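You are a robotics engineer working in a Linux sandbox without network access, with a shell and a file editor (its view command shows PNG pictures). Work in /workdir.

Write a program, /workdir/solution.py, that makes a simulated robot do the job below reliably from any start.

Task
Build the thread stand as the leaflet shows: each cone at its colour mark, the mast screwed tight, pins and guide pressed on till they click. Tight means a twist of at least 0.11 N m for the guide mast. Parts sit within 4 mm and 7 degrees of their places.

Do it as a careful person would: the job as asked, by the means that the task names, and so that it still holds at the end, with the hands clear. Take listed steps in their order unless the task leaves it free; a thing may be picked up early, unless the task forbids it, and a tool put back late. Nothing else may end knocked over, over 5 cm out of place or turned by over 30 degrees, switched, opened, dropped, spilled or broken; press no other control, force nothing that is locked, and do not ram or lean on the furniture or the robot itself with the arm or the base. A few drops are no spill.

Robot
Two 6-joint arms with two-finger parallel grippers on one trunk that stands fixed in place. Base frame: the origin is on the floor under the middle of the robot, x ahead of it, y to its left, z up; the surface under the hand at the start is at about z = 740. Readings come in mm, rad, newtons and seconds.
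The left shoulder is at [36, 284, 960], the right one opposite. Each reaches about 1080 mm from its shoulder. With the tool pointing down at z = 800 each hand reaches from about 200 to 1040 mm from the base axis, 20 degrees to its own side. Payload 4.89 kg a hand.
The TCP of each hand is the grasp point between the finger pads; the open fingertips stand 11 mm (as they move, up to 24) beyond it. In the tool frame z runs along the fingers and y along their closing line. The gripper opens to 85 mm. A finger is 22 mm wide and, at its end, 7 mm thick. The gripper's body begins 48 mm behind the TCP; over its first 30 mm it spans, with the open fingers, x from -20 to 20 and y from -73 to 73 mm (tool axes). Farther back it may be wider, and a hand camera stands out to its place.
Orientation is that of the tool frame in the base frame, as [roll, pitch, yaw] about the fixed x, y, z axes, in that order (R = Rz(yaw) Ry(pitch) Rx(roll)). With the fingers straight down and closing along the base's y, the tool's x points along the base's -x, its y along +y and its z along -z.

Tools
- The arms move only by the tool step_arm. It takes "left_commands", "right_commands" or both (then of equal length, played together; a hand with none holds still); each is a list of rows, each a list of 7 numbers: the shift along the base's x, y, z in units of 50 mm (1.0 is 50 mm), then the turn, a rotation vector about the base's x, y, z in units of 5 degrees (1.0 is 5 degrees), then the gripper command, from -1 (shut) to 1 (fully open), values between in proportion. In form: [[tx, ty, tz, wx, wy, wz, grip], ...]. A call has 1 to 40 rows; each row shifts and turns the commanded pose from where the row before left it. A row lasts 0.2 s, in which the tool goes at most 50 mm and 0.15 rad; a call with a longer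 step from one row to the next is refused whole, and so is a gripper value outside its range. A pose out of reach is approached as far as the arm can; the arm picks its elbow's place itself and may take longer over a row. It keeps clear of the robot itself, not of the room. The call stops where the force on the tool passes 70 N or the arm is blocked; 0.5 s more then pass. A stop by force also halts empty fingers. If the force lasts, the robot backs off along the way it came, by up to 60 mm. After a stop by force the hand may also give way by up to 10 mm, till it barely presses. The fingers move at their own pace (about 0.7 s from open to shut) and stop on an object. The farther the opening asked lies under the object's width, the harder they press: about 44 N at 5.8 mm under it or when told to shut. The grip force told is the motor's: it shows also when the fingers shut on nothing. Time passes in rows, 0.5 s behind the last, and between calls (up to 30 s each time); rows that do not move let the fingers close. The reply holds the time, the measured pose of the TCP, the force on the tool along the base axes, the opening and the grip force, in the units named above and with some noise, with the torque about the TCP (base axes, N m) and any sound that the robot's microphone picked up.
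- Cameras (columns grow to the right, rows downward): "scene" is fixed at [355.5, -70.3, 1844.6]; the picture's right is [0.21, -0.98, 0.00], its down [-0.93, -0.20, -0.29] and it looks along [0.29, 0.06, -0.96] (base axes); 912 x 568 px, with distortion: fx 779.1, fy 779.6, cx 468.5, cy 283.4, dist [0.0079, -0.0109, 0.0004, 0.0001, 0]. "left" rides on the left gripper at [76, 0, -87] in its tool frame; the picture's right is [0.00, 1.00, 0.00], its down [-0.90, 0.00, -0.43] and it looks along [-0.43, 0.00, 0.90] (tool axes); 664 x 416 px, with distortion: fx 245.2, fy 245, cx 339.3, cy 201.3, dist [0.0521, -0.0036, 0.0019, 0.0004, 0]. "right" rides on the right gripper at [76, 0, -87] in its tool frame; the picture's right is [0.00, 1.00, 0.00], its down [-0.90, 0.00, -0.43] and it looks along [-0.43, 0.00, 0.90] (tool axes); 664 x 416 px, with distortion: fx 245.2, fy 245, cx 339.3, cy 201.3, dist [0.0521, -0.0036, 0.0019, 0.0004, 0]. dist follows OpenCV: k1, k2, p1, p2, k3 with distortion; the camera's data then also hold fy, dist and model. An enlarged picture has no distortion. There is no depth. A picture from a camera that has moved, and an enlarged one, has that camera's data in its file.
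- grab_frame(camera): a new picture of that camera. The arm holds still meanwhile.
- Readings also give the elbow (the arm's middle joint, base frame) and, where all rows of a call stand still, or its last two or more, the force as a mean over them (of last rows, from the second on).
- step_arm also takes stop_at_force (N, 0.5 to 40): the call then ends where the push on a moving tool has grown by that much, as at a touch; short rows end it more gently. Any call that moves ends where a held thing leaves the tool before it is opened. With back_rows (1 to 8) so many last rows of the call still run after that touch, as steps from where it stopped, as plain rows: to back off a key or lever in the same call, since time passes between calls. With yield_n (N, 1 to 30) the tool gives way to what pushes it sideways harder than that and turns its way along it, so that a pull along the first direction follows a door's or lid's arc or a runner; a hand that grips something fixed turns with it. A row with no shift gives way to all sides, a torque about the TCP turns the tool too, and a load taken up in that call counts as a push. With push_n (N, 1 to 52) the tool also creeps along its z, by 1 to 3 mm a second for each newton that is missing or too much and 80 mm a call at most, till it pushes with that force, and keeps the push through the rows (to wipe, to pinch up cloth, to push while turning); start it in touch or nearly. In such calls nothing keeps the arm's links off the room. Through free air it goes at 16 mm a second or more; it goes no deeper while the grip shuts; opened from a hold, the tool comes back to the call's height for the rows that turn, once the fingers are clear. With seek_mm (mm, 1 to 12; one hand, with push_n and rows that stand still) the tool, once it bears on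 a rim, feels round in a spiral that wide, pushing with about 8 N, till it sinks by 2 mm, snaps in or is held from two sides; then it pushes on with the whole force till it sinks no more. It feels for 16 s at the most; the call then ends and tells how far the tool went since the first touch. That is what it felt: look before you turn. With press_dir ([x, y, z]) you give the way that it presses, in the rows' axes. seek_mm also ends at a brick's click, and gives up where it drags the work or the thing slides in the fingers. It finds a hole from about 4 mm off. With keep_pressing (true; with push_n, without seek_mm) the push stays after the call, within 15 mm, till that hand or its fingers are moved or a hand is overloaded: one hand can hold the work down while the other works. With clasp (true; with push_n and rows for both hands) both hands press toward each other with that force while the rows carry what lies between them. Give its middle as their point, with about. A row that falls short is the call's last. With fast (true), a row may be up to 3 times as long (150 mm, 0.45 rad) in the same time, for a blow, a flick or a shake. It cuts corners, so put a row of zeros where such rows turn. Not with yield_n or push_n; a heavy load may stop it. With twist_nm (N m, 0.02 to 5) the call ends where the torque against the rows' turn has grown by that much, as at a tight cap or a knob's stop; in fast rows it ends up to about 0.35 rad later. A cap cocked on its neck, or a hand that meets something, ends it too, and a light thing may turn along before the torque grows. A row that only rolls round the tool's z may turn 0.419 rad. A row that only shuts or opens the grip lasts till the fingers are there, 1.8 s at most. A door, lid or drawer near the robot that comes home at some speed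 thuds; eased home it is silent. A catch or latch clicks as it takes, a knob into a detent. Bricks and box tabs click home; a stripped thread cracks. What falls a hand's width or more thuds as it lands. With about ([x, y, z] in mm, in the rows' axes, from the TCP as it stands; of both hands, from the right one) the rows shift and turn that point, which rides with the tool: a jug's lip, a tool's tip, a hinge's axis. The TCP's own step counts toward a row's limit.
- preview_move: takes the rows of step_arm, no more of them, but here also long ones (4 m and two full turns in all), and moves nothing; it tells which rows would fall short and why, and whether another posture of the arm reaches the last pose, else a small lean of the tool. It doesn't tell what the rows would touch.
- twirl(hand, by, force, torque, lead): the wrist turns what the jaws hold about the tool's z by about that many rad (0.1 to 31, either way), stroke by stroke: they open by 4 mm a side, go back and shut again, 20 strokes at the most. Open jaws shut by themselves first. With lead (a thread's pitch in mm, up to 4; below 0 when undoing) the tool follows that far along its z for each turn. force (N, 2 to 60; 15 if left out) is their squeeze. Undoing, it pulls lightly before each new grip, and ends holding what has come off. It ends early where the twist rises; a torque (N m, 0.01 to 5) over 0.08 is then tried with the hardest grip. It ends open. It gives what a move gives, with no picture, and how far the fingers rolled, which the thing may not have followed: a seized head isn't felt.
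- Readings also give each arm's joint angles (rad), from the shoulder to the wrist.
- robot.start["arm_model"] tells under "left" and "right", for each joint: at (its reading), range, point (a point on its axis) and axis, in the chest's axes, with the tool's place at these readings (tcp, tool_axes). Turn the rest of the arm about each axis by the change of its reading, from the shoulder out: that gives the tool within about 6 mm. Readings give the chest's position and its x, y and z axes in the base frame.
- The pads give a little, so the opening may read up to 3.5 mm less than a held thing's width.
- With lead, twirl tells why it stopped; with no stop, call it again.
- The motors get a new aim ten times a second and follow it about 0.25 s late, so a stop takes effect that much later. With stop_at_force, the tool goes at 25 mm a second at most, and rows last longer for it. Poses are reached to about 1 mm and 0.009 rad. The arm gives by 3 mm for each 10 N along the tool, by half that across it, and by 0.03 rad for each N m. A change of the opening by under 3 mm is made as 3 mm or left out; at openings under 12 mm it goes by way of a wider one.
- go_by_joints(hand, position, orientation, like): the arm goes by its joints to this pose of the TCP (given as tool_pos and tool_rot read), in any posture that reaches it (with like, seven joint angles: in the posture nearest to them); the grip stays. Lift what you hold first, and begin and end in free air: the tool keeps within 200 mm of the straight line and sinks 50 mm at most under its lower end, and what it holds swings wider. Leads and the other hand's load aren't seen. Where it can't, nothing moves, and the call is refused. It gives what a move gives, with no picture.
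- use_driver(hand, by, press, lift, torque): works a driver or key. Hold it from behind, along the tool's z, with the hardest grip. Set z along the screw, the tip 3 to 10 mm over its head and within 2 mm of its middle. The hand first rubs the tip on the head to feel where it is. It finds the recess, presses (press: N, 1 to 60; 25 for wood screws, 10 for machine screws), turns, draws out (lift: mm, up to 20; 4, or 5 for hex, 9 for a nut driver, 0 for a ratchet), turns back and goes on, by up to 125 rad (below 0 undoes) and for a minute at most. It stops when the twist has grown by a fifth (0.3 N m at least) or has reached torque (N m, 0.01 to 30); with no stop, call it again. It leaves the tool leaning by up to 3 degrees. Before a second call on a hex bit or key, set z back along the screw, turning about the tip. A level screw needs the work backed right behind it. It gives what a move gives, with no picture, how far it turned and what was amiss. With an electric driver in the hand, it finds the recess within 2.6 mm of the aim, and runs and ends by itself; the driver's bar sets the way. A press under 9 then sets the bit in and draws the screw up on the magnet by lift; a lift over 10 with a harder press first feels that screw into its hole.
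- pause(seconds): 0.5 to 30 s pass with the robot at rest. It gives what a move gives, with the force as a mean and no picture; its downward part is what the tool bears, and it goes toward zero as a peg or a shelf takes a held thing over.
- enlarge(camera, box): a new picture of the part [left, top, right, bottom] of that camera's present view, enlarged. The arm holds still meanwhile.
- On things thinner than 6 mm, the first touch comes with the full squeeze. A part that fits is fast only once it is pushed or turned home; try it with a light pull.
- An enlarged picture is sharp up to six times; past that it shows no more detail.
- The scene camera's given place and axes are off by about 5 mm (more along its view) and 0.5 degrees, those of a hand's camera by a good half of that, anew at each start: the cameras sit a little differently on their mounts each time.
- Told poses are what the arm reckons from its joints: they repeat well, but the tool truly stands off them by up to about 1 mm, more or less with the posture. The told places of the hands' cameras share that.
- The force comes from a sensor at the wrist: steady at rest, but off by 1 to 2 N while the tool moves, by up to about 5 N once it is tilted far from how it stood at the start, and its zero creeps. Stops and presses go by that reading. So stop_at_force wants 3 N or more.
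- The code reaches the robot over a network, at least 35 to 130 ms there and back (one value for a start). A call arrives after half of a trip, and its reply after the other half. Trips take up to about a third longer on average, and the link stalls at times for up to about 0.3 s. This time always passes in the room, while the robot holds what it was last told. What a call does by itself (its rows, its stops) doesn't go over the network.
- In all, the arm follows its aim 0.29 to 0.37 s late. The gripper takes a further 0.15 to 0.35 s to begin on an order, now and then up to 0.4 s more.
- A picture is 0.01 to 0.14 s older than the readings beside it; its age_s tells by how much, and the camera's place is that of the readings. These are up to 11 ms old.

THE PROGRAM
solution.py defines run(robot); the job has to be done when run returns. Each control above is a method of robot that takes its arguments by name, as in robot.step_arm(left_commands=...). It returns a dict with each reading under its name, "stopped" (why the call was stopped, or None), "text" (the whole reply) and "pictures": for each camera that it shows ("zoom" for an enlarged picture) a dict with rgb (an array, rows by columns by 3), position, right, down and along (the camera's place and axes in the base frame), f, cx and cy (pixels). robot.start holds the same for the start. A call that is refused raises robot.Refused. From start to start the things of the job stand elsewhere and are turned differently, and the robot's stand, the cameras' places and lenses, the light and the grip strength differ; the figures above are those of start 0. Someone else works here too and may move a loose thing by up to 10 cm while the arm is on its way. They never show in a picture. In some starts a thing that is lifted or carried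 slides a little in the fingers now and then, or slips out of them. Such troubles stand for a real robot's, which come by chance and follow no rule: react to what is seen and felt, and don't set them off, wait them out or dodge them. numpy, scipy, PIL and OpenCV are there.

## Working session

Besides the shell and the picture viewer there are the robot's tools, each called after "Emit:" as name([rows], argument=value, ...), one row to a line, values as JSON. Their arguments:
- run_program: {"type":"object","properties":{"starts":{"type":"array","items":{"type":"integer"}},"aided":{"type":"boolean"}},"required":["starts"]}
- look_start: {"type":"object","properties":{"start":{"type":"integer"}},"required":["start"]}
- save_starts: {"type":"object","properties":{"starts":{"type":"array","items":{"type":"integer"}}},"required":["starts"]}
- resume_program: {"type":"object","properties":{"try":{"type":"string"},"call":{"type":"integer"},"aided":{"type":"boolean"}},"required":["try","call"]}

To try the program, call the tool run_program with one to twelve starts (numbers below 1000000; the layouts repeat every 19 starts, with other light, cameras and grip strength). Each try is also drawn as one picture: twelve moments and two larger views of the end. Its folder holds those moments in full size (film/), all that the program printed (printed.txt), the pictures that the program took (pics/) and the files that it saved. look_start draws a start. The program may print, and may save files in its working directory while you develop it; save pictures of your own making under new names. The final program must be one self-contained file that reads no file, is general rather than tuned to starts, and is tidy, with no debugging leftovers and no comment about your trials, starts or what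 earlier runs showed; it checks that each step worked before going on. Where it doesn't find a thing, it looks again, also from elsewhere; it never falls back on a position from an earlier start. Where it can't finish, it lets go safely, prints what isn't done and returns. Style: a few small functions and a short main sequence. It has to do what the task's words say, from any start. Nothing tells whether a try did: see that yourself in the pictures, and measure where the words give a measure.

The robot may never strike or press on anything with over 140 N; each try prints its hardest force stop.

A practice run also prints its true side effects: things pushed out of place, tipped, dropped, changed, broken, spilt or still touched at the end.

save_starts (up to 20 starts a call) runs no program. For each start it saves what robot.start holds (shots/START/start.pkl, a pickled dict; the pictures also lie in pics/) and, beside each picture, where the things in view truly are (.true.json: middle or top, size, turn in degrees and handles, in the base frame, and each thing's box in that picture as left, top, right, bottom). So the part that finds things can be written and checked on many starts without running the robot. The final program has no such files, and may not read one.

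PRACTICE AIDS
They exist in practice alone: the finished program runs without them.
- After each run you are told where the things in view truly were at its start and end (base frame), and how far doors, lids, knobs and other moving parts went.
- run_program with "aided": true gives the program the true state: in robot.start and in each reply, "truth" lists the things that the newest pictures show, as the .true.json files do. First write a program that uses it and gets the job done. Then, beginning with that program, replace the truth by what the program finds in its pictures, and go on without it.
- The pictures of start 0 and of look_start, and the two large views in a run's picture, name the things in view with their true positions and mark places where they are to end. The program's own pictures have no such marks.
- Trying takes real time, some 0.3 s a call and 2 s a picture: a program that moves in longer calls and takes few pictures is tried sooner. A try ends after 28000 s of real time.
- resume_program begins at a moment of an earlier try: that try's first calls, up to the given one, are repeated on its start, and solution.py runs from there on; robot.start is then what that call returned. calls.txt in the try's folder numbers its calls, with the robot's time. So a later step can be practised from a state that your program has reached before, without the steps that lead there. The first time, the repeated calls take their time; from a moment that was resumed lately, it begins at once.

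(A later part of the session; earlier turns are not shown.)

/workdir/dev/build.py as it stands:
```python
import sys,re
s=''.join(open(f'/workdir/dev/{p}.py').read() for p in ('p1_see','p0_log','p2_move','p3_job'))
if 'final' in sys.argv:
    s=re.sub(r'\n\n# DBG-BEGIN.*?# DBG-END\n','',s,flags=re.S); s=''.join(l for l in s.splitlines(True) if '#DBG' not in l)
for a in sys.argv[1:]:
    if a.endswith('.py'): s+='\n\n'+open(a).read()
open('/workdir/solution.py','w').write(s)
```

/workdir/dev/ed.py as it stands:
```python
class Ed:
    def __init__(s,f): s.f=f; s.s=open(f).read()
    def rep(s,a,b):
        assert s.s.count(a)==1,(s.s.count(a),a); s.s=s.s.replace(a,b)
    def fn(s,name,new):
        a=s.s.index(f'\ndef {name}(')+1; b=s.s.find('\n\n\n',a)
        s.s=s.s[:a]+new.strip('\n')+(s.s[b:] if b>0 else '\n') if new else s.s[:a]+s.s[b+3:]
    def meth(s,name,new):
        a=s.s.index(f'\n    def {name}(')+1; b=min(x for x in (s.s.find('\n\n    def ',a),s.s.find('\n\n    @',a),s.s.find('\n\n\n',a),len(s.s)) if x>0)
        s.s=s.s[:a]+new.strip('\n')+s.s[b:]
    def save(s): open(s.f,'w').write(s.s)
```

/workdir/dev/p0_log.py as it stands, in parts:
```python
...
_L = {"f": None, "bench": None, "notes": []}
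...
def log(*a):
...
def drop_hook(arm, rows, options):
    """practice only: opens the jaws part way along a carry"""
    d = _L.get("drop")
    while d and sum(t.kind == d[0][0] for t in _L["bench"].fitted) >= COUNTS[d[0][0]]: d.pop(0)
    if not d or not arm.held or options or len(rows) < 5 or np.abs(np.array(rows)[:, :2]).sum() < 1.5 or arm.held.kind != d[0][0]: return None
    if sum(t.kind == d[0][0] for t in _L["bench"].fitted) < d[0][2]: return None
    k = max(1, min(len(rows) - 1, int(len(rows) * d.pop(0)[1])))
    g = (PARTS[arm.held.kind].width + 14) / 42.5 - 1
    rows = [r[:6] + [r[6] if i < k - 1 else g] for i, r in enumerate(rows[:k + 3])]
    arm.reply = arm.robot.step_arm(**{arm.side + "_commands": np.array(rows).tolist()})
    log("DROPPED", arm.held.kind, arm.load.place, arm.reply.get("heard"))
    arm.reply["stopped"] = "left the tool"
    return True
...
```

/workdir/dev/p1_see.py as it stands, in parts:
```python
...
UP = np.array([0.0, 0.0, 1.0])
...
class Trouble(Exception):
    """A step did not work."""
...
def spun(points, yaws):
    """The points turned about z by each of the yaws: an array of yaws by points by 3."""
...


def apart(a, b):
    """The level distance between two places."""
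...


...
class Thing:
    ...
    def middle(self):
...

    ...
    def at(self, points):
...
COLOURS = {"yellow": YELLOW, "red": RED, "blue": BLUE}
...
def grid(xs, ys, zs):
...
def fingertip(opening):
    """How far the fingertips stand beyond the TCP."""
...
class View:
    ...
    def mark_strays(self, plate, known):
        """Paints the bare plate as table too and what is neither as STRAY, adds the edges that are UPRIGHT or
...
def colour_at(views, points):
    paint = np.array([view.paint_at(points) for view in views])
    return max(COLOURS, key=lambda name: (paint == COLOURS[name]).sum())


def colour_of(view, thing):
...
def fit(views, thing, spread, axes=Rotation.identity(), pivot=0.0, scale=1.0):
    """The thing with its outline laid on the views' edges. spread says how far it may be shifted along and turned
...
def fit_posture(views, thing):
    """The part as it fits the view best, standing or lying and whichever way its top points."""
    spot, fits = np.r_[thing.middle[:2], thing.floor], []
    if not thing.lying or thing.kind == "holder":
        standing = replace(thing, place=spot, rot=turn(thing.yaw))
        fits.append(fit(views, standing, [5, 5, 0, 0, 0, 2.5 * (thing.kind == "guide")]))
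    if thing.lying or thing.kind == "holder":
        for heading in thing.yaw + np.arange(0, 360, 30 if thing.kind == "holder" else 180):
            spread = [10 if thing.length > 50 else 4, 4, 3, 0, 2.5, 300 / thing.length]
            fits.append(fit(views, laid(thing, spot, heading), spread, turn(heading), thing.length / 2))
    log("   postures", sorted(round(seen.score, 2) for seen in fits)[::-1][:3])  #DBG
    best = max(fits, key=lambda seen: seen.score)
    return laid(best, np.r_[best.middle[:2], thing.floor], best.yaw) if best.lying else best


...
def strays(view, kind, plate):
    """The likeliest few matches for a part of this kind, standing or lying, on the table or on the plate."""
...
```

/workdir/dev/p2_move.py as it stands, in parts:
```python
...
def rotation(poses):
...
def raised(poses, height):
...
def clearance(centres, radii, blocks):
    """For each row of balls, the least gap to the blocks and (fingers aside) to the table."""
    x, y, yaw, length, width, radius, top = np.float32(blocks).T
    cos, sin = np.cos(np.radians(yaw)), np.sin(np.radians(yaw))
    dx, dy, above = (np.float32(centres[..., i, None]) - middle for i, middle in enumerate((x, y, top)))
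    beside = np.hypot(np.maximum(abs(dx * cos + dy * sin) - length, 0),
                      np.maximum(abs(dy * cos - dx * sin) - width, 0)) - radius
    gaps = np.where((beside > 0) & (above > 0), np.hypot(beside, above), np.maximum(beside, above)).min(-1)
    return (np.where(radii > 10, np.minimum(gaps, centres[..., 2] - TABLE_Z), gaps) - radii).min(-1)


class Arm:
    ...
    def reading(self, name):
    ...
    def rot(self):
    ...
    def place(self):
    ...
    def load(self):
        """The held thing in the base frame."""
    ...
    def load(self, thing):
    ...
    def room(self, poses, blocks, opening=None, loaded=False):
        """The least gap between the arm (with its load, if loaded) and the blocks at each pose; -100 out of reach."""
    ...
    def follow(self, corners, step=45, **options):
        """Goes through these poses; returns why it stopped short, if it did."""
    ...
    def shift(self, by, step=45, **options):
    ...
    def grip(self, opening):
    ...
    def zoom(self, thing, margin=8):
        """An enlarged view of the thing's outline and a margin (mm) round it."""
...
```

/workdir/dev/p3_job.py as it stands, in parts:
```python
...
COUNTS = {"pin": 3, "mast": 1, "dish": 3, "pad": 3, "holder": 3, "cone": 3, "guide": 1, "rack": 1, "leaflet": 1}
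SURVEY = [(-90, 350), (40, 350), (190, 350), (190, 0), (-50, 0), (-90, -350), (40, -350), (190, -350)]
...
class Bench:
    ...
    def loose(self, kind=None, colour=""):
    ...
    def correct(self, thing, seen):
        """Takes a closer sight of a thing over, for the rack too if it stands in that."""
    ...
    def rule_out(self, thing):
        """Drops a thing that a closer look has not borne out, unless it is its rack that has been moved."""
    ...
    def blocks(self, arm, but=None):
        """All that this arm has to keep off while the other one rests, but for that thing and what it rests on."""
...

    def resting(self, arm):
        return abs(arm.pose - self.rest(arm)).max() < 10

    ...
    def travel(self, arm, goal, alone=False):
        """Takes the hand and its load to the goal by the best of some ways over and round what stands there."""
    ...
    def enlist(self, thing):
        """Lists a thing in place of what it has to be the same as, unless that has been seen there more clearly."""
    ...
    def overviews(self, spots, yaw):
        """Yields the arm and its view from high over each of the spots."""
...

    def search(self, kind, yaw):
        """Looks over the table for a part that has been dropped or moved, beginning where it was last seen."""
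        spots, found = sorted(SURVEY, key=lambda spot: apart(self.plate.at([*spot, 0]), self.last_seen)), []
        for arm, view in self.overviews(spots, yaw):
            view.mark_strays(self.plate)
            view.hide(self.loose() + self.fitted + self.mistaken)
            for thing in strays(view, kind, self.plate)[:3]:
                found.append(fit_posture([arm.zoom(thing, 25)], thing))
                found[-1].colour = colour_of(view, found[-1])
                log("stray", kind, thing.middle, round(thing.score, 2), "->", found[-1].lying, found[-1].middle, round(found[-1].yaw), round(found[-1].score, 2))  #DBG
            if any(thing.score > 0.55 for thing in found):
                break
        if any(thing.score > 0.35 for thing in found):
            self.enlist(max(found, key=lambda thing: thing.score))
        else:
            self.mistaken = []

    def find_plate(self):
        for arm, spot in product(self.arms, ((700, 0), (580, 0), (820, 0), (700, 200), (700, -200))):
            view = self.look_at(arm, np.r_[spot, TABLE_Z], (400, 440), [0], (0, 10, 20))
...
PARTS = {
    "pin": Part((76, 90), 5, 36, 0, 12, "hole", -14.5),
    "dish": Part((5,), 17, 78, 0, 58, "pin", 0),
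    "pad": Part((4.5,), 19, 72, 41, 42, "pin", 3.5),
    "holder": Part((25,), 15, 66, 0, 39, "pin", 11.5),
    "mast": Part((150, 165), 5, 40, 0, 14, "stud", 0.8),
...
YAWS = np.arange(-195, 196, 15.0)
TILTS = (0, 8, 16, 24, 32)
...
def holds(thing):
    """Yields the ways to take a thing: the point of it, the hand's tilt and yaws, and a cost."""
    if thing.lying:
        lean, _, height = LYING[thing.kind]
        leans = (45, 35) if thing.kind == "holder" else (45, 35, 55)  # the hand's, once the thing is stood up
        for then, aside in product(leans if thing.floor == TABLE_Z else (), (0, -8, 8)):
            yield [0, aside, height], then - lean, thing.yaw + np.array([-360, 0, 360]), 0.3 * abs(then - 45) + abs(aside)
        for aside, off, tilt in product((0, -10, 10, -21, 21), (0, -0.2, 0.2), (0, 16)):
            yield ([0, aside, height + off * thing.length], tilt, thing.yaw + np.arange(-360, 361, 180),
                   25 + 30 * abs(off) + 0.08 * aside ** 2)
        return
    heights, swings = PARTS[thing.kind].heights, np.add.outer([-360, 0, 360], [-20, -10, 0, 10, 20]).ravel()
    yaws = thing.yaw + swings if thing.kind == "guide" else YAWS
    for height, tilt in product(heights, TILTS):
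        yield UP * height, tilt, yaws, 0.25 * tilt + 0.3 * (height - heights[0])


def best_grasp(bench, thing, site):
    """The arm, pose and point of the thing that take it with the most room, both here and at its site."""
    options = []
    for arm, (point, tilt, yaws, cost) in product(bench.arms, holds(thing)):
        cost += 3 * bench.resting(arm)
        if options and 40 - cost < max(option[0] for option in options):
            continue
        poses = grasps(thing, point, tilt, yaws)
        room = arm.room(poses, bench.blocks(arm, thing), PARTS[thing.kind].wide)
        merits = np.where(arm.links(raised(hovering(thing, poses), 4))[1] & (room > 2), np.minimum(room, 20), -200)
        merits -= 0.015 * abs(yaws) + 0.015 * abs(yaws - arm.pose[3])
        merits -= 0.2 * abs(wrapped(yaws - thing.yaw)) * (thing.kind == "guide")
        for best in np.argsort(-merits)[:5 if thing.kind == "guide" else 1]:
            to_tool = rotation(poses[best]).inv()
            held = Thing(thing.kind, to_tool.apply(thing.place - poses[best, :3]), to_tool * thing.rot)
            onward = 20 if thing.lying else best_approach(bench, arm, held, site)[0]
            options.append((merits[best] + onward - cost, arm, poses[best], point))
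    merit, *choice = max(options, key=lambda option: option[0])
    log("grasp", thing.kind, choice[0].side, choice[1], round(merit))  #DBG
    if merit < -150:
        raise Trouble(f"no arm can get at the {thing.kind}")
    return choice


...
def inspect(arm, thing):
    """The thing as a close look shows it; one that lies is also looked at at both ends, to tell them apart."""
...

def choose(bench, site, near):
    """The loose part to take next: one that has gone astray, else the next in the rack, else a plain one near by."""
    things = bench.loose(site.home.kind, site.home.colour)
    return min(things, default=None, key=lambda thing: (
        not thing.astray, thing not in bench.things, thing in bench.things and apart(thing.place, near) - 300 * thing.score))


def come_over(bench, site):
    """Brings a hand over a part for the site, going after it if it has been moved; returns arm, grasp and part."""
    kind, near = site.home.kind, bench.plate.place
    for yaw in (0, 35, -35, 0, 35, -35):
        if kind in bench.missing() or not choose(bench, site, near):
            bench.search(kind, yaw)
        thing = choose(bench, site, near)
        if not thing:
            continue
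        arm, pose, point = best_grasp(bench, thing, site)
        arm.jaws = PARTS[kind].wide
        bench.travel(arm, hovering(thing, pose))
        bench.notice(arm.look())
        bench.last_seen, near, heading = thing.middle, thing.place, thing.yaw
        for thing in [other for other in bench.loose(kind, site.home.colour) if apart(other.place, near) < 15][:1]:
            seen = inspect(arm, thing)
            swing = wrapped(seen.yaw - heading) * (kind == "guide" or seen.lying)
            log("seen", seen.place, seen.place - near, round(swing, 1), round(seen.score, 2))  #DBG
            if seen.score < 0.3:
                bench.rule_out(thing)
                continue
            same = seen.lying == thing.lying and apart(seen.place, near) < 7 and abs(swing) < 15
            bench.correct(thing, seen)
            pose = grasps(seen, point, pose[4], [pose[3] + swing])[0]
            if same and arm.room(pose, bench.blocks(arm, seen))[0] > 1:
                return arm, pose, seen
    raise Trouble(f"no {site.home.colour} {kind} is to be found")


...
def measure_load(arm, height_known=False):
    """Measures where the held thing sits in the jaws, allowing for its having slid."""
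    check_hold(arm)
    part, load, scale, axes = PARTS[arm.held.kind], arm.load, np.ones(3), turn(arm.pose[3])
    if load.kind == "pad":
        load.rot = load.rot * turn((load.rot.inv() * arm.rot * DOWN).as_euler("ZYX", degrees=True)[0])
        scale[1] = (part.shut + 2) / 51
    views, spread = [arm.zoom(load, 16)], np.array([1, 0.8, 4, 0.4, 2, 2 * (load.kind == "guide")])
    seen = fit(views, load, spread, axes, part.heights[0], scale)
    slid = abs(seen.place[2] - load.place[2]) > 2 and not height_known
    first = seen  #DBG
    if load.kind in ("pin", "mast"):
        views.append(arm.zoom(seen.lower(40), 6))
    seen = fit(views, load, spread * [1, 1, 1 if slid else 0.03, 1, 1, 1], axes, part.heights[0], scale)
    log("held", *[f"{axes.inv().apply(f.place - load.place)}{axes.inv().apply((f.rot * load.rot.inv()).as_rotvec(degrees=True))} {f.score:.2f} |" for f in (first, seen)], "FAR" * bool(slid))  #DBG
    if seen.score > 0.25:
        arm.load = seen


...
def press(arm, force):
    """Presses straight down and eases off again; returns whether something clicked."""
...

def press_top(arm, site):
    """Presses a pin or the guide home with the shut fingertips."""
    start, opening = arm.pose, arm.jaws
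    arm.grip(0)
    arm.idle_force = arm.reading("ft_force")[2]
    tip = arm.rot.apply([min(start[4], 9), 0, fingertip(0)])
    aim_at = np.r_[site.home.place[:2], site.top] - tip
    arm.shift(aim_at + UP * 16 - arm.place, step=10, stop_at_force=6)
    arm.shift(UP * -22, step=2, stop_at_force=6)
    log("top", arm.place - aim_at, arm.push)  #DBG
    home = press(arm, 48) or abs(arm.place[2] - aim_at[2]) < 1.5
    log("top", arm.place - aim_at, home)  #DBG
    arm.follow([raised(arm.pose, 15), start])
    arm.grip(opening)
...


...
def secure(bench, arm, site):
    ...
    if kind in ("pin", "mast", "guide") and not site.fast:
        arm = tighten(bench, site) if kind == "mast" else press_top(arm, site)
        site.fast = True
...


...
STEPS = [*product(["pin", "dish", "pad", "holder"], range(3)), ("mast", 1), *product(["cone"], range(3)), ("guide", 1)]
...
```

```bash
cd /workdir/dev; python3 - <<'E'
from ed import Ed
e=Ed('p1_see.py')
e.rep("(paint == COLOURS[name]).sum()","np.count_nonzero(paint & COLOURS[name])")
e.rep("fits.append(fit(views, standing, [5, 5, 0,","fits.append(fit(views, standing, [7, 7, 0,")
e.save()
e=Ed('p3_job.py')
e.meth('search','''
    def search(self, kind, yaw):
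        """Looks over the table for a part that has been dropped or moved, beginning where it was last seen."""
        spots, found = sorted(SURVEY, key=lambda spot: apart(self.plate.at([*spot, 0]), self.last_seen)), []
        for arm, view in self.overviews(spots, yaw):
            view.mark_strays(self.plate, self.loose() + self.fitted + self.mistaken)
            for match in strays(view, kind, self.plate):
                thing = fit_posture([arm.zoom(match, 25)], match)
                thing.colour = colour_of(view, thing)
                log("stray", kind, match.middle, round(match.score, 2), "->", thing.lying, thing.middle, round(thing.yaw), round(thing.score, 2), thing.colour, self.gaps(thing, [0 * UP]))  #DBG
                if thing.score > 0.35 and self.gaps(thing, [0 * UP])[0] > -6:
                    found.append(thing)
            if any(thing.score > 0.55 for thing in found):
                break
        if found:
            self.enlist(max(found, key=lambda thing: thing.score))
        else:
            self.mistaken = []
''')
e.rep('''    def resting(self, arm):''','''    def gaps(self, thing, shifts):
        """How far the thing, moved by each of the shifts, stays from all else that stands up beside it."""
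        others = [self.plate, *self.fitted, *(other for other in self.things if other is not thing)]
        boxes = [box for other in others for box in other.boxes if box[6] > thing.floor + 12]
        spine = thing.at(np.outer(np.linspace(thing.radius, thing.length - thing.radius, 9), UP)) * [1, 1, 0]
        return clearance(np.add(spine, np.array(shifts)[:, None]) + UP * thing.floor, 0, boxes) - 0.8 * thing.radius

    def resting(self, arm):''')
e.rep("product((0, -10, 10, -21, 21), (0, -0.2, 0.2), (0, 16))","product((0, -10, 10), (0, -0.2, 0.2), (0, 16))")
e.rep('''that take it with the most room, both here and at its site."""''','''that take it with the most room, both here and at its site, if any do."""''')
e.rep('''    if merit < -150:
        raise Trouble(f"no arm can get at the {thing.kind}")
    return choice
''','''    return choice if merit > -150 else None
''')
e.rep('''def choose(bench, site, near):''','''def drag_clear(bench, thing):
    """Draws a low part that the jaws cannot get round toward the open, with the shut fingertips on top of it."""
    ways = spun(grid(range(15, 121, 15), [0], [0]), YAWS)
    gaps = bench.gaps(thing, ways.reshape(-1, 3)).reshape(len(YAWS), -1)
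    best = np.minimum(gaps, 30).clip(max=5 * gaps).sum(1).argmax()
    way, poses = ways[best, 1], np.array([[0, 0, 0, yaw, tilt, 0] for yaw in YAWS for tilt in TILTS])
    poses[:, :3] = [*thing.middle[:2], thing.top] + way * (-0.2 if thing.lying else 0.4) - rotation(poses).apply(UP * fingertip(0))
    merits = [np.min([arm.room(poses + np.r_[shift, 0, 0, 0], bench.blocks(arm, thing), 0) for shift in (0 * UP, way, 90 * UP)], 0)
              for arm in bench.arms]
    if np.max(merits) < 1 or thing.top > thing.floor + 60:
        raise Trouble(f"no arm can get at the {thing.kind}")
    costs = 0.25 * poses[:, 4] + 0.015 * abs(poses[:, 3]) + 5 * abs(np.sin(np.radians(poses[:, 3] - YAWS[best])))
    side, index = divmod(np.argmax(np.where(np.less(merits, 1), -100, np.minimum(merits, 10)) - costs), len(poses))
    arm, pose = bench.arms[side], poses[index]
    bench.travel(arm, raised(pose, 90))
    seen = inspect(arm, thing)
    log("drag", arm.side, pose, way, seen.middle - thing.middle, round(seen.score, 2))  #DBG
    if seen.score < 0.3:
        return bench.rule_out(thing)
    arm.grip(0)
    arm.follow([raised(pose + np.r_[seen.middle - thing.middle, 0, 0, 0], 20)], step=10, stop_at_force=8)
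    arm.shift(UP * -30, step=2, stop_at_force=5)
    arm.shift(UP * -2)
    log("   touch", arm.place - pose[:3], arm.reading("ft_force"))  #DBG
    arm.shift(way, step=3, stop_at_force=20)
    log("   dragged", arm.place - pose[:3], arm.reading("ft_force"))  #DBG
    arm.shift(UP * 60, step=15)
    bench.correct(thing, replace(seen, place=seen.place + way * (0.5 if seen.lying else 1)))


def choose(bench, site, near):''')
e.rep('''        arm, pose, point = best_grasp(bench, thing, site)
''','''        grasp = best_grasp(bench, thing, site)
        if not grasp:
            drag_clear(bench, thing)
            continue
        arm, pose, point = grasp
''')
e.rep("np.array([1, 0.8, 4, 0.4, 2, 2 *","np.array([1.5, 0.8, 4, 0.4, 2, 2 *")
e.fn('press_top','''
def press_top(arm, site, seen):
    """Presses a pin or the guide home with the shut fingertips."""
    start, opening = arm.pose, arm.jaws
    arm.grip(0)
    arm.idle_force = arm.reading("ft_force")[2]
    tip = arm.rot.apply([min(start[4], 9) / 2, 0, fingertip(0)])
    arm.shift(seen.at(UP * (seen.length + 10)) - tip - arm.place, step=10, stop_at_force=6)
    touched = arm.shift(UP * -16, step=2, stop_at_force=6)
    log("top", arm.place + tip - site.home.at(UP * seen.length), arm.push)  #DBG
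    home = touched and (press(arm, 48) or abs(arm.place[2] + tip[2] - site.top) < 2.5)
    log("top", arm.place + tip - site.home.at(UP * seen.length), home)  #DBG
    arm.follow([raised(arm.pose, 15), start])
    arm.grip(opening)
    if not home:
        raise Trouble(f"the {site.home.kind} does not click home")
    return arm
''')
e.rep("else press_top(arm, site)","else press_top(arm, site, seen)")
e.save()
e=Ed('p2_move.py')
e.rep("    return (np.where(radii > 10,","    return (np.where(np.greater(radii, 10),")
e.save()
e=Ed('p0_log.py')
e.rep("len(rows) < 5 or np.abs(np.array(rows)[:, :2]).sum() < 1.5","len(rows) < 3 or np.abs(np.array(rows)[:, :2]).sum() < 1.0")
e.rep("""    if sum(t.kind == d[0][0] for t in _L["bench"].fitted) < d[0][2]: return None
""","""    if sum(t.kind == d[0][0] for t in _L["bench"].fitted) < d[0][2] or arm.load.lying or arm.pose[4] > 33: return None
""")
e.save()
E
python3 build.py; OMP_NUM_THREADS=1 timeout 550 python3 t22.py 240 | cut -c1-420
```

```text
Counter({('cone', 'ok', 2): 44, ('mast', 'ok', 2): 42, ('pin', 'ok', 3): 38, ('holder', 'ok', 3): 33, ('holder', 'ok', 2): 24, ('pin', 'ok', 2): 22, ('mast', 'ok', 3): 18, ('cone', 'ok', 3): 13, ('holder', 'ok', 4): 3, ('cone', 'ok', 10): 1, ('cone', 'ok', 5): 1, ('cone', 'no red cone is to be found', 60): 1})
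holder ok ('-51', '0', '-51', '0') 5 [120.0, 76.0, 0.0] 118 [] 1
cone ok ('-49', '-49', '-49', '-49') 12 [167.0, -84.0, 0.0] -12 ['no red cone is to be found'] 7
holder ok ('-51', '0', '-51', '0') 12 [-5.0, -169.0, 0.0] -11 [] 45
cone ok ('-49', '-49', '16', '-49') 1 [163.0, 1.0, 0.0] -8 [] 79
cone no red cone is to be ('-49', '-49', '-49', '-49') 12 [174.0, 9.0, 0.0] 56 ['no red cone is to be found'] 143
holder ok ('-51', '0', '-51', '0') 3 [-32.0, -170.0, 0.0] -4 [] 149
```

```bash
cd /workdir/dev; cat > x4.py <<'E'
_run = run
def run(robot):
    seed = int(abs(robot.start["left_tool_pos"][0]) * 10)
    rg = np.random.default_rng(seed)
    kinds, drops = [(["pin", "mast"], ["pin", "mast"]), (["pin", "dish", "pad"], ["dish", "pad"]), (["pin", "holder", "cone"], ["holder", "cone"]),
                    (["pin", "mast", "guide"], ["pin", "mast", "guide"]), (["pin", "holder", "cone"], ["cone"])][seed % 5]
    STEPS[:] = [s for s in STEPS if s[0] in kinds]
    if "holder" in kinds: PARTS["holder"].seat = 0; PARTS["cone"].seat = 0.5
    _L["drop"] = [(k, rg.uniform(0.1, 0.98), i) for k in drops for i in range(COUNTS[k]) if rg.random() < .8]
    print([d[0] for d in _L["drop"]])
    _run(robot)
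E
python3 build.py x4.py
```

```text
(no output)
```

Emit:
run_program(starts=[108,109,110,111,112,113,114,115], aided=true)

```text
start 108: the program ran to its end; ended at 104 s after 71 calls; force stops 0; side effects: none; picture: runs/018_start108/film.png
truly, at the start (base frame, mm): spool dish middle [724.0, 75.0, 745.0], turned -81.0 degrees; felt pad middle [524.0, 5.0, 744.0], turned 8.0 degrees; cone holder middle [571.0, -138.0, 760.0], turned 35.0 degrees; yellow thread cone middle [694.0, -561.0, 795.0], turned 104.0 degrees; spool dish middle [729.0, 182.0, 745.0], turned 160.0 degrees; felt pad middle [615.0, 220.0, 744.0], turned 94.0 degrees; cone holder middle [807.0, -472.0, 760.0], turned -170.0 degrees; red thread cone middle [791.0, -588.0, 795.0], turned -100.0 degrees; spool dish middle [618.0, 117.0, 745.0], turned 153.0 degrees; felt pad middle [642.0, 328.0, 744.0], turned -174.0 degrees; cone holder middle [833.0, -408.0, 760.0], turned 91.0 degrees; blue thread cone middle [672.0, -358.0, 795.0], turned -131.0 degrees; spool pin middle [834.0, 221.0, 798.0], turned -81.0 degrees; spool pin middle [842.0, 174.0, 798.0], turned -81.0 degrees; spool pin middle [850.0, 126.0, 798.0], turned -81.0 degrees; guide mast middle [859.0, 73.0, 841.0], turned -81.0 degrees
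truly, at the end (base frame, mm): spool dish middle [724.0, 75.0, 745.0], turned -81.0 degrees; felt pad middle [524.0, 5.0, 744.0], turned 8.0 degrees; cone holder middle [571.0, -138.0, 760.0], turned 35.0 degrees; yellow thread cone middle [694.0, -561.0, 795.0], turned 104.0 degrees; spool dish middle [729.0, 182.0, 745.0], turned 160.0 degrees; felt pad middle [615.0, 220.0, 744.0], turned 94.0 degrees; cone holder middle [807.0, -472.0, 760.0], turned -170.0 degrees; red thread cone middle [791.0, -588.0, 795.0], turned -100.0 degrees; spool dish middle [618.0, 117.0, 745.0], turned 153.0 degrees; felt pad middle [642.0, 328.0, 744.0], turned -174.0 degrees; cone holder middle [833.0, -408.0, 760.0], turned 91.0 degrees; blue thread cone middle [672.0, -358.0, 795.0], turned -131.0 degrees; spool pin middle [749.0, 140.0, 753.0], turned -128.0 degrees; spool pin middle [842.0, 174.0, 798.0], turned -81.0 degrees; spool pin middle [850.0, 126.0, 798.0], turned -81.0 degrees; guide mast middle [859.0, 73.0, 841.0], turned -81.0 degrees
['pin', 'pin', 'pin', 'mast', 'guide']
Stopped: no arm can get at the pin. Not done: pin, pin, pin, mast, guide
  78.0 TROUBLE the pin is not in the jaws
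  84.6 TROUBLE the pin is not at its place
  95.6 TROUBLE no arm can get at the pin
  95.6 TROUBLE no arm can get at the pin
  95.6 TROUBLE no arm can get at the pin
  95.6 TROUBLE no arm can get at the pin
  95.6 TROUBLE no arm can get at the pin
  95.6 TROUBLE no arm can get at the pin

start 109: the program ran to its end; ended at 405 s after 260 calls; force stops 0; side effects: none; picture: runs/018_start109/film.png
truly, at the start (base frame, mm): spool dish middle [649.0, 142.0, 745.0], turned -11.0 degrees; felt pad middle [779.0, 437.0, 744.0], turned -125.0 degrees; cone holder middle [587.0, -105.0, 760.0], turned -130.0 degrees; yellow thread cone middle [827.0, -428.0, 795.0], turned 175.0 degrees; spool dish middle [575.0, 311.0, 745.0], turned 23.0 degrees; felt pad middle [669.0, 312.0, 744.0], turned 109.0 degrees; cone holder middle [830.0, -599.0, 760.0], turned -53.0 degrees; red thread cone middle [920.0, -491.0, 795.0], turned -67.0 degrees; spool dish middle [551.0, 143.0, 745.0], turned 35.0 degrees; felt pad middle [557.0, 22.0, 744.0], turned -107.0 degrees; cone holder middle [727.0, -401.0, 760.0], turned -68.0 degrees; blue thread cone middle [814.0, -285.0, 795.0], turned 152.0 degrees; spool pin middle [852.0, 275.0, 798.0], turned -110.0 degrees; spool pin middle [836.0, 229.0, 798.0], turned -110.0 degrees; spool pin middle [820.0, 184.0, 798.0], turned -110.0 degrees; guide mast middle [801.0, 134.0, 841.0], turned -110.0 degrees
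truly, at the end (base frame, mm): spool dish middle [649.0, 142.0, 745.0], turned -11.0 degrees; felt pad middle [779.0, 437.0, 744.0], turned -125.0 degrees; cone holder middle [733.0, -37.0, 779.0], turned 15.0 degrees; yellow thread cone middle [827.0, -428.0, 795.0], turned 175.0 degrees; spool dish middle [575.0, 311.0, 745.0], turned 23.0 degrees; felt pad middle [669.0, 312.0, 744.0], turned 109.0 degrees; cone holder middle [830.0, -599.0, 760.0], turned -53.0 degrees; red thread cone middle [920.0, -491.0, 795.0], turned -67.0 degrees; spool dish middle [551.0, 143.0, 745.0], turned 35.0 degrees; felt pad middle [557.0, 22.0, 744.0], turned -107.0 degrees; cone holder middle [727.0, -401.0, 760.0], turned -68.0 degrees; blue thread cone middle [814.0, -285.0, 795.0], turned 152.0 degrees; spool pin middle [705.0, 10.0, 799.0], turned -19.0 degrees; spool pin middle [705.0, -85.0, 799.0], turned -13.0 degrees; spool pin middle [707.0, -180.0, 800.0], turned -34.0 degrees; guide mast middle [802.0, 134.0, 841.0], turned -110.0 degrees
['holder', 'holder', 'holder', 'cone']
Stopped: the holder is not between the jaws. Not done: holder, holder, holder, cone, cone, cone
 173.1 TROUBLE the holder is not in the jaws
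 180.1 TROUBLE the holder is not at its place
 291.7 TROUBLE the holder is not between the jaws
 307.9 TROUBLE the holder is not between the jaws
 323.6 TROUBLE the holder is not between the jaws
 338.9 TROUBLE the holder is not between the jaws
 354.4 TROUBLE the holder is not between the jaws
 369.6 TROUBLE the holder is not between the jaws

start 110: the program ran to its end; ended at 280 s after 281 calls; force stops 0; side effects: none; picture: runs/018_start110/film.png
truly, at the start (base frame, mm): spool dish middle [591.0, -116.0, 745.0], turned -13.0 degrees; felt pad middle [605.0, 357.0, 744.0], turned -168.0 degrees; cone holder middle [840.0, 36.0, 760.0], turned 70.0 degrees; yellow thread cone middle [916.0, -321.0, 795.0], turned -147.0 degrees; spool dish middle [857.0, 126.0, 745.0], turned -97.0 degrees; felt pad middle [675.0, 261.0, 744.0], turned 130.0 degrees; cone holder middle [677.0, -307.0, 760.0], turned -4.0 degrees; red thread cone middle [793.0, -251.0, 795.0], turned 101.0 degrees; spool dish middle [680.0, 459.0, 745.0], turned 95.0 degrees; felt pad middle [585.0, 463.0, 744.0], turned -109.0 degrees; cone holder middle [702.0, -377.0, 760.0], turned 106.0 degrees; blue thread cone middle [860.0, -143.0, 795.0], turned -118.0 degrees; spool pin middle [774.0, 367.0, 798.0], turned -66.0 degrees; spool pin middle [793.0, 323.0, 798.0], turned -66.0 degrees; spool pin middle [813.0, 279.0, 798.0], turned -66.0 degrees; guide mast middle [835.0, 230.0, 841.0], turned -66.0 degrees
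truly, at the end (base frame, mm): spool dish middle [591.0, -116.0, 745.0], turned -13.0 degrees; felt pad middle [605.0, 357.0, 744.0], turned -168.0 degrees; cone holder middle [840.0, 36.0, 760.0], turned 70.0 degrees; yellow thread cone middle [916.0, -321.0, 795.0], turned -147.0 degrees; spool dish middle [857.0, 126.0, 745.0], turned -97.0 degrees; felt pad middle [675.0, 261.0, 744.0], turned 130.0 degrees; cone holder middle [677.0, -307.0, 760.0], turned -4.0 degrees; red thread cone middle [793.0, -251.0, 795.0], turned 101.0 degrees; spool dish middle [680.0, 459.0, 745.0], turned 95.0 degrees; felt pad middle [585.0, 463.0, 744.0], turned -109.0 degrees; cone holder middle [702.0, -377.0, 760.0], turned 106.0 degrees; blue thread cone middle [860.0, -143.0, 795.0], turned -118.0 degrees; spool pin middle [661.0, 227.0, 752.0], turned -20.0 degrees; spool pin middle [793.0, 323.0, 798.0], turned -66.0 degrees; spool pin middle [813.0, 279.0, 798.0], turned -66.0 degrees; guide mast middle [835.0, 230.0, 841.0], turned -66.0 degrees
['pin', 'pin', 'pin']
Stopped: the pin is not in the jaws. Not done: pin, pin, pin, mast
  80.0 TROUBLE the pin is not in the jaws
  86.8 TROUBLE the pin is not at its place
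 136.2 TROUBLE the pin is not in the jaws
 162.2 TROUBLE the pin is not in the jaws
 176.1 TROUBLE the pin is not in the jaws
 197.3 TROUBLE no pin is to be found
 216.3 TROUBLE the pin is not in the jaws
 233.6 TROUBLE the pin is not in the jaws

start 111: the program ran to its end; ended at 436 s after 216 calls; force stops 0; side effects: none; picture: runs/018_start111/film.png
truly, at the start (base frame, mm): spool dish middle [513.0, -47.0, 745.0], turned -136.0 degrees; felt pad middle [577.0, 394.0, 744.0], turned 167.0 degrees; cone holder middle [581.0, -520.0, 760.0], turned 96.0 degrees; yellow thread cone middle [878.0, -369.0, 795.0], turned 121.0 degrees; spool dish middle [787.0, 397.0, 745.0], turned 65.0 degrees; felt pad middle [542.0, 66.0, 744.0], turned 24.0 degrees; cone holder middle [736.0, -311.0, 760.0], turned 151.0 degrees; red thread cone middle [746.0, -591.0, 795.0], turned 79.0 degrees; spool dish middle [597.0, 248.0, 745.0], turned 90.0 degrees; felt pad middle [506.0, 149.0, 744.0], turned 161.0 degrees; cone holder middle [757.0, -463.0, 760.0], turned -177.0 degrees; blue thread cone middle [639.0, -332.0, 795.0], turned 111.0 degrees; spool pin middle [801.0, 276.0, 798.0], turned -111.0 degrees; spool pin middle [784.0, 231.0, 798.0], turned -111.0 degrees; spool pin middle [766.0, 186.0, 798.0], turned -111.0 degrees; guide mast middle [747.0, 136.0, 841.0], turned -111.0 degrees
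truly, at the end (base frame, mm): spool dish middle [513.0, -47.0, 745.0], turned -136.0 degrees; felt pad middle [577.0, 394.0, 744.0], turned 167.0 degrees; cone holder middle [581.0, -520.0, 760.0], turned 96.0 degrees; yellow thread cone middle [878.0, -369.0, 795.0], turned 121.0 degrees; spool dish middle [787.0, 397.0, 745.0], turned 65.0 degrees; felt pad middle [542.0, 66.0, 744.0], turned 24.0 degrees; cone holder middle [736.0, -311.0, 760.0], turned 151.0 degrees; red thread cone middle [746.0, -591.0, 795.0], turned 79.0 degrees; spool dish middle [592.0, 249.0, 745.0], turned 94.0 degrees; felt pad middle [506.0, 149.0, 744.0], turned 161.0 degrees; cone holder middle [757.0, -463.0, 760.0], turned -177.0 degrees; blue thread cone middle [639.0, -332.0, 795.0], turned 111.0 degrees; spool pin middle [655.0, 10.0, 800.0], turned -21.0 degrees; spool pin middle [655.0, -85.0, 799.0], turned 30.0 degrees; spool pin middle [655.0, -180.0, 799.0], turned -97.0 degrees; guide mast middle [727.0, -85.0, 856.0], turned -110.0 degrees
['pin', 'pin']
 104.6 TROUBLE the pin is not in the jaws
 111.2 TROUBLE the pin is not at its place
 220.9 TROUBLE the pin is not in the jaws
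 227.2 TROUBLE the pin is not at its place

start 112: the program ran to its end; ended at 481 s after 342 calls; force stops 0; side effects: none; picture: runs/018_start112/film.png
truly, at the start (base frame, mm): spool dish middle [677.0, 358.0, 745.0], turned 37.0 degrees; felt pad middle [638.0, 232.0, 744.0], turned 172.0 degrees; cone holder middle [1004.0, -391.0, 760.0], turned 89.0 degrees; yellow thread cone middle [909.0, -325.0, 795.0], turned 128.0 degrees; spool dish middle [743.0, 456.0, 745.0], turned 156.0 degrees; felt pad middle [577.0, -40.0, 744.0], turned 0.0 degrees; cone holder middle [715.0, -226.0, 760.0], turned -4.0 degrees; red thread cone middle [781.0, -302.0, 795.0], turned -76.0 degrees; spool dish middle [638.0, 494.0, 745.0], turned -95.0 degrees; felt pad middle [583.0, 346.0, 744.0], turned -173.0 degrees; cone holder middle [875.0, -194.0, 760.0], turned 71.0 degrees; blue thread cone middle [858.0, -38.0, 795.0], turned 158.0 degrees; spool pin middle [835.0, 403.0, 798.0], turned -79.0 degrees; spool pin middle [844.0, 355.0, 798.0], turned -79.0 degrees; spool pin middle [853.0, 308.0, 798.0], turned -79.0 degrees; guide mast middle [863.0, 255.0, 841.0], turned -79.0 degrees
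truly, at the end (base frame, mm): spool dish middle [677.0, 358.0, 745.0], turned 37.0 degrees; felt pad middle [638.0, 232.0, 744.0], turned 172.0 degrees; cone holder middle [1004.0, -391.0, 760.0], turned 89.0 degrees; yellow thread cone middle [909.0, -325.0, 795.0], turned 128.0 degrees; spool dish middle [743.0, 456.0, 745.0], turned 156.0 degrees; felt pad middle [577.0, -40.0, 744.0], turned 0.0 degrees; cone holder middle [715.0, -226.0, 760.0], turned -4.0 degrees; red thread cone middle [781.0, -302.0, 795.0], turned -76.0 degrees; spool dish middle [638.0, 494.0, 745.0], turned -95.0 degrees; felt pad middle [583.0, 346.0, 744.0], turned -173.0 degrees; cone holder middle [875.0, -194.0, 760.0], turned 71.0 degrees; blue thread cone middle [859.0, -39.0, 795.0], turned 158.0 degrees; spool pin middle [705.0, 109.0, 800.0], turned -19.0 degrees; spool pin middle [706.0, 15.0, 799.0], turned -78.0 degrees; spool pin middle [704.0, -80.0, 799.0], turned -34.0 degrees; guide mast middle [837.0, -10.0, 760.0], turned 162.0 degrees
['pin', 'mast', 'guide']
Stopped: the mast is not between the jaws. Not done: mast, guide
 114.8 TROUBLE the pin is not in the jaws
 118.7 TROUBLE the pin is not at its place
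 337.7 TROUBLE the mast is not in the jaws
 342.0 TROUBLE the mast is not at its place
 405.4 TROUBLE the mast is not between the jaws
 415.7 TROUBLE the mast is not between the jaws
 425.9 TROUBLE the mast is not between the jaws
 436.1 TROUBLE the mast is not between the jaws

start 113: the program ran to its end; ended at 2226 s after 1404 calls; force stops 0; side effects: none; picture: runs/018_start113/film.png
truly, at the start (base frame, mm): spool dish middle [559.0, 88.0, 745.0], turned -83.0 degrees; felt pad middle [575.0, -47.0, 744.0], turned 111.0 degrees; cone holder middle [563.0, -176.0, 760.0], turned -132.0 degrees; yellow thread cone middle [719.0, -335.0, 795.0], turned -84.0 degrees; spool dish middle [531.0, 179.0, 745.0], turned 13.0 degrees; felt pad middle [769.0, 402.0, 744.0], turned 152.0 degrees; cone holder middle [689.0, -441.0, 760.0], turned -148.0 degrees; red thread cone middle [712.0, -552.0, 795.0], turned 103.0 degrees; spool dish middle [618.0, 271.0, 745.0], turned 33.0 degrees; felt pad middle [688.0, 127.0, 744.0], turned 41.0 degrees; cone holder middle [957.0, -525.0, 760.0], turned 97.0 degrees; blue thread cone middle [907.0, -378.0, 795.0], turned -79.0 degrees; spool pin middle [833.0, 294.0, 798.0], turned -109.0 degrees; spool pin middle [818.0, 249.0, 798.0], turned -109.0 degrees; spool pin middle [802.0, 203.0, 798.0], turned -109.0 degrees; guide mast middle [785.0, 152.0, 841.0], turned -109.0 degrees
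truly, at the end (base frame, mm): spool dish middle [705.0, 11.0, 766.0], turned -86.0 degrees; felt pad middle [575.0, -47.0, 744.0], turned 111.0 degrees; cone holder middle [563.0, -176.0, 760.0], turned -132.0 degrees; yellow thread cone middle [719.0, -335.0, 795.0], turned -84.0 degrees; spool dish middle [726.0, -28.0, 772.0], turned -22.0 degrees; felt pad middle [769.0, 402.0, 744.0], turned 152.0 degrees; cone holder middle [689.0, -441.0, 760.0], turned -148.0 degrees; red thread cone middle [712.0, -552.0, 795.0], turned 103.0 degrees; spool dish middle [705.0, -85.0, 766.0], turned -11.0 degrees; felt pad middle [688.0, 127.0, 744.0], turned 41.0 degrees; cone holder middle [957.0, -525.0, 760.0], turned 97.0 degrees; blue thread cone middle [907.0, -378.0, 795.0], turned -79.0 degrees; spool pin middle [705.0, 10.0, 799.0], turned -18.0 degrees; spool pin middle [705.0, -85.0, 799.0], turned -18.0 degrees; spool pin middle [705.0, -181.0, 799.0], turned -4.0 degrees; guide mast middle [785.0, 152.0, 841.0], turned -109.0 degrees
['dish', 'pad', 'pad', 'pad']
Stopped: no  dish is to be found. Not done: dish, pad, pad, pad
 207.8 TROUBLE the dish is not in the jaws
 214.9 TROUBLE the dish is not at its place
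 510.2 TROUBLE no dish is to be found
 701.7 TROUBLE no dish is to be found
 895.4 TROUBLE no dish is to be found
1082.0 TROUBLE no dish is to be found
1276.0 TROUBLE no dish is to be found
1474.9 TROUBLE no dish is to be found

start 114: the program ran to its end; ended at 1575 s after 1051 calls; force stops 0; side effects: none; picture: runs/018_start114/film.png
truly, at the start (base frame, mm): spool dish middle [577.0, 142.0, 745.0], turned -148.0 degrees; felt pad middle [806.0, -92.0, 744.0], turned 76.0 degrees; cone holder middle [634.0, -333.0, 760.0], turned -92.0 degrees; yellow thread cone middle [729.0, -286.0, 795.0], turned -30.0 degrees; spool dish middle [519.0, 31.0, 745.0], turned -31.0 degrees; felt pad middle [560.0, 271.0, 744.0], turned -52.0 degrees; cone holder middle [776.0, -545.0, 760.0], turned -90.0 degrees; red thread cone middle [743.0, -381.0, 795.0], turned -16.0 degrees; spool dish middle [856.0, 284.0, 745.0], turned -34.0 degrees; felt pad middle [729.0, 307.0, 744.0], turned -164.0 degrees; cone holder middle [881.0, -426.0, 760.0], turned 4.0 degrees; blue thread cone middle [822.0, -240.0, 795.0], turned 87.0 degrees; spool pin middle [810.0, 182.0, 798.0], turned -89.0 degrees; spool pin middle [811.0, 134.0, 798.0], turned -89.0 degrees; spool pin middle [812.0, 86.0, 798.0], turned -89.0 degrees; guide mast middle [813.0, 32.0, 841.0], turned -89.0 degrees
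truly, at the end (base frame, mm): spool dish middle [570.0, 155.0, 745.0], turned -153.0 degrees; felt pad middle [806.0, -92.0, 744.0], turned 76.0 degrees; cone holder middle [644.0, -334.0, 760.0], turned -102.0 degrees; yellow thread cone middle [729.0, -286.0, 795.0], turned -30.0 degrees; spool dish middle [517.0, 30.0, 745.0], turned -32.0 degrees; felt pad middle [560.0, 271.0, 744.0], turned -52.0 degrees; cone holder middle [776.0, -545.0, 760.0], turned -90.0 degrees; red thread cone middle [743.0, -381.0, 795.0], turned -16.0 degrees; spool dish middle [856.0, 284.0, 745.0], turned -34.0 degrees; felt pad middle [729.0, 307.0, 744.0], turned -164.0 degrees; cone holder middle [881.0, -426.0, 760.0], turned 4.0 degrees; blue thread cone middle [822.0, -240.0, 795.0], turned 87.0 degrees; spool pin middle [655.0, 10.0, 799.0], turned -124.0 degrees; spool pin middle [655.0, -85.0, 799.0], turned -30.0 degrees; spool pin middle [655.0, -180.0, 799.0], turned 2.0 degrees; guide mast middle [727.0, -85.0, 856.0], turned -92.0 degrees
['pin', 'mast', 'guide']
Stopped: the guide does not go on. Not done: guide
  76.1 TROUBLE the pin is not in the jaws
  82.8 TROUBLE the pin is not at its place
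 279.4 TROUBLE the mast is not in the jaws
 283.6 TROUBLE the mast is not at its place
 539.0 TROUBLE the guide is not in the jaws
 543.1 TROUBLE the guide is not at its place
 731.9 TROUBLE the guide does not go on
 847.0 TROUBLE the guide does not go on

start 115: the program ran to its end; ended at 389 s after 282 calls; force stops 0; side effects: none; picture: runs/018_start115/film.png
truly, at the start (base frame, mm): spool dish middle [705.0, 187.0, 745.0], turned 102.0 degrees; felt pad middle [575.0, 86.0, 744.0], turned 24.0 degrees; cone holder middle [617.0, -61.0, 760.0], turned -12.0 degrees; yellow thread cone middle [901.0, -340.0, 795.0], turned 127.0 degrees; spool dish middle [934.0, 27.0, 745.0], turned 8.0 degrees; felt pad middle [612.0, 269.0, 744.0], turned 126.0 degrees; cone holder middle [916.0, -69.0, 760.0], turned 64.0 degrees; red thread cone middle [993.0, -486.0, 795.0], turned -176.0 degrees; spool dish middle [753.0, 442.0, 745.0], turned 62.0 degrees; felt pad middle [616.0, 378.0, 744.0], turned -9.0 degrees; cone holder middle [774.0, -383.0, 760.0], turned 176.0 degrees; blue thread cone middle [645.0, -228.0, 795.0], turned -103.0 degrees; spool pin middle [804.0, 310.0, 798.0], turned -59.0 degrees; spool pin middle [829.0, 268.0, 798.0], turned -59.0 degrees; spool pin middle [853.0, 227.0, 798.0], turned -59.0 degrees; guide mast middle [881.0, 181.0, 841.0], turned -59.0 degrees
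truly, at the end (base frame, mm): spool dish middle [705.0, 187.0, 745.0], turned 102.0 degrees; felt pad middle [575.0, 86.0, 744.0], turned 24.0 degrees; yellow thread cone middle [757.0, 61.0, 816.0], turned 131.0 degrees; spool dish middle [934.0, 27.0, 745.0], turned 8.0 degrees; felt pad middle [612.0, 269.0, 744.0], turned 126.0 degrees; red thread cone middle [754.0, -34.0, 816.0], turned -152.0 degrees; spool dish middle [753.0, 442.0, 745.0], turned 62.0 degrees; felt pad middle [616.0, 378.0, 744.0], turned -9.0 degrees; blue thread cone middle [755.0, -129.0, 816.0], turned -164.0 degrees; spool pin middle [755.0, -130.0, 799.0], turned 1.0 degrees; guide mast middle [880.0, 181.0, 841.0], turned -59.0 degrees; thread guide middle [606.0, -469.0, 753.0], turned 130.0 degrees
['cone', 'cone']
 251.7 TROUBLE the cone is not in the jaws
 258.9 TROUBLE the cone is not at its place
 319.0 TROUBLE the cone is not in the jaws
 326.4 TROUBLE the cone is not at its place
```

```bash
cd /workdir; f(){ echo "--- $1"; awk -v a=$2 -v b=$3 '$1>=a && $1<=b' runs/018_start$1/log.txt | grep -v -E "${4:-zzz}" | cut -c1-140 | head -${5:-30}; }; X='postures|ease|aimed|stray.* 0\.[0-4][0-9]? |CONFIRM'; f 108 85 95.6 "$X|truth" 7; f 109 180 295 "$X|truth" 30; f 110 87 165 "$X|truth" 20; f 112 342 406 "$X|truth" 16; f 113 300 330 "postures|truth" 12
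```

```text
--- 108
  95.6 new pin [1117.7  11.3 746.0] 0.6
  95.6 grasp pin left [1053.4  -1.4 765.7 -168.8 -45.0  0.0] -185
  95.6 TROUBLE no arm can get at the pin
  95.6 grasp pin left [1053.4  -1.4 765.7 -168.8 -45.0  0.0] -185
  95.6 TROUBLE no arm can get at the pin
  95.6 grasp pin left [1053.4  -1.4 765.7 -168.8 -45.0  0.0] -185
  95.6 TROUBLE no arm can get at the pin
--- 109
 180.1 TROUBLE the holder is not at its place
 185.2 stray holder [731.8 -42.0 779.0] 1.0 -> True [730.0 -39.8 779.0] -75 0.53 [27.6]
 271.0 new holder [725.0 -20.5 781.1] 0.53
 271.0 grasp holder right [728.7 -34.9 794.5 -75.3  0.0  0.0] 7
 280.3 seen [730.3 -20.4 781.1] [5.3 0.1 0.0] -4.2 0.4
 291.7 low [0.5 0.2 -0.6 -0.3 -0.0 0.1] [0.8 0.7 0.0] 0.24
 291.7 TROUBLE the holder is not between the jaws
--- 110
 119.8 new pin [643.1 -15.1 767.0] 0.43
 119.8 grasp pin right [643.3 -75.7 788.0 -89.8 16.0  0.0] 12
 124.4 seen [642.9 -102.9 767.0] [-0.2 -87.9  0.0] 179.0 0.48
 124.4 grasp pin right [643.8 -41.0 785.9 -90.8  0.0  0.0] 14
 127.8 seen [643.6 -109.1 767.0] [0.7 -6.1 0.0] 0.2 0.42
 131.9 low [-0.1 0.4 -0.1 -0.2 -0.0 -0.2] [-0.5 0.8 0.0] 0.34
 136.2 TROUBLE the pin is not in the jaws
 139.8 grasp pin right [644.3 -47.1 785.9 -90.6  0.0  0.0] 14
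 140.9 seen [643.7 -116.1 767.0] [0.1 -7.1 0.0] -0.0 0.4
 140.9 grasp pin right [644.4 -54.1 785.9 -90.6  0.0  0.0] 14
 143.9 seen [643.9 -99.5 767.0] [0.1 16.6 0.0] 0.2 0.39
 143.9 grasp pin right [644.3 -37.5 785.9 -90.4  0.0  0.0] 14
 146.8 seen [644.0 -108.3 767.0] [0.1 -8.8 0.0] 0.1 0.44
 146.8 grasp pin right [644.4 -46.3 785.9 -90.4  0.0  0.0] 14
 149.9 seen [643.5 -92.3 767.0] [-0.5 16.1 0.0] -0.2 0.38
 149.9 grasp pin right [644.2 -30.3 785.9 -90.6  0.0  0.0] 14
 152.9 seen [643.8 -86.6 767.0] [0.3 5.7 0.0] 0.2 0.4
 157.7 low [0.2 -0.7 0.2 0.1 -0.1 -0.0] [-0.5 -0.8 0.0] 0.32
 162.2 TROUBLE the pin is not in the jaws
--- 112
 342.0 TROUBLE the mast is not at its place
 344.6 stray mast [845.4 -2.1 749.0] 0.78 -> True [837.8 -10.8 749.0] -121 0.54 [-13.0]
 347.5 stray mast [853.4 -0.8 749.0] 0.65 -> True [839.9 -12.0 749.0] -115 0.65 [-17.5]
 391.4 new mast [654.5 118.1 772.5] 0.43
 391.4 grasp mast right [655.1 66.1 785.9 -89.4  0.0  0.0] 6
 396.2 seen [663.7 -71.9 772.5] [ 9.2 -189.9  0.0] -178.5 0.36
 396.2 grasp mast right [659.0 56.0 785.9 -87.9  0.0  0.0] 7
 400.4 seen [663.9 -72.9 772.5] [0.1 -1.1 0.0] 0.0 0.35
 405.4 low [0.6 -0.1 0.2 0.1 -0.3 -0.1] [-1.0 -0.3 0.0] 0.2
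 405.4 TROUBLE the mast is not between the jaws
--- 113
 301.1   aimed [-0.3 -0.3 2.7]
 303.6 tap (0, 0) [-0.1 -0.5 -4.9] [0.6 -0.1 0.7]
 306.6 slid [0.4 0.1 0.1] [0.0 -0.6 0.6] 58.1 
 310.0 CONFIRM dish [0.3 0.4 -0.6] [0.0 0.0 0.0] 0.58 1
 310.0 == ('dish', 2)
 317.1 stray dish [742.0 -32.0 766.0] 0.4 -> False [737.8 -29.8 766.0] 0 0.4 [17.2]
```

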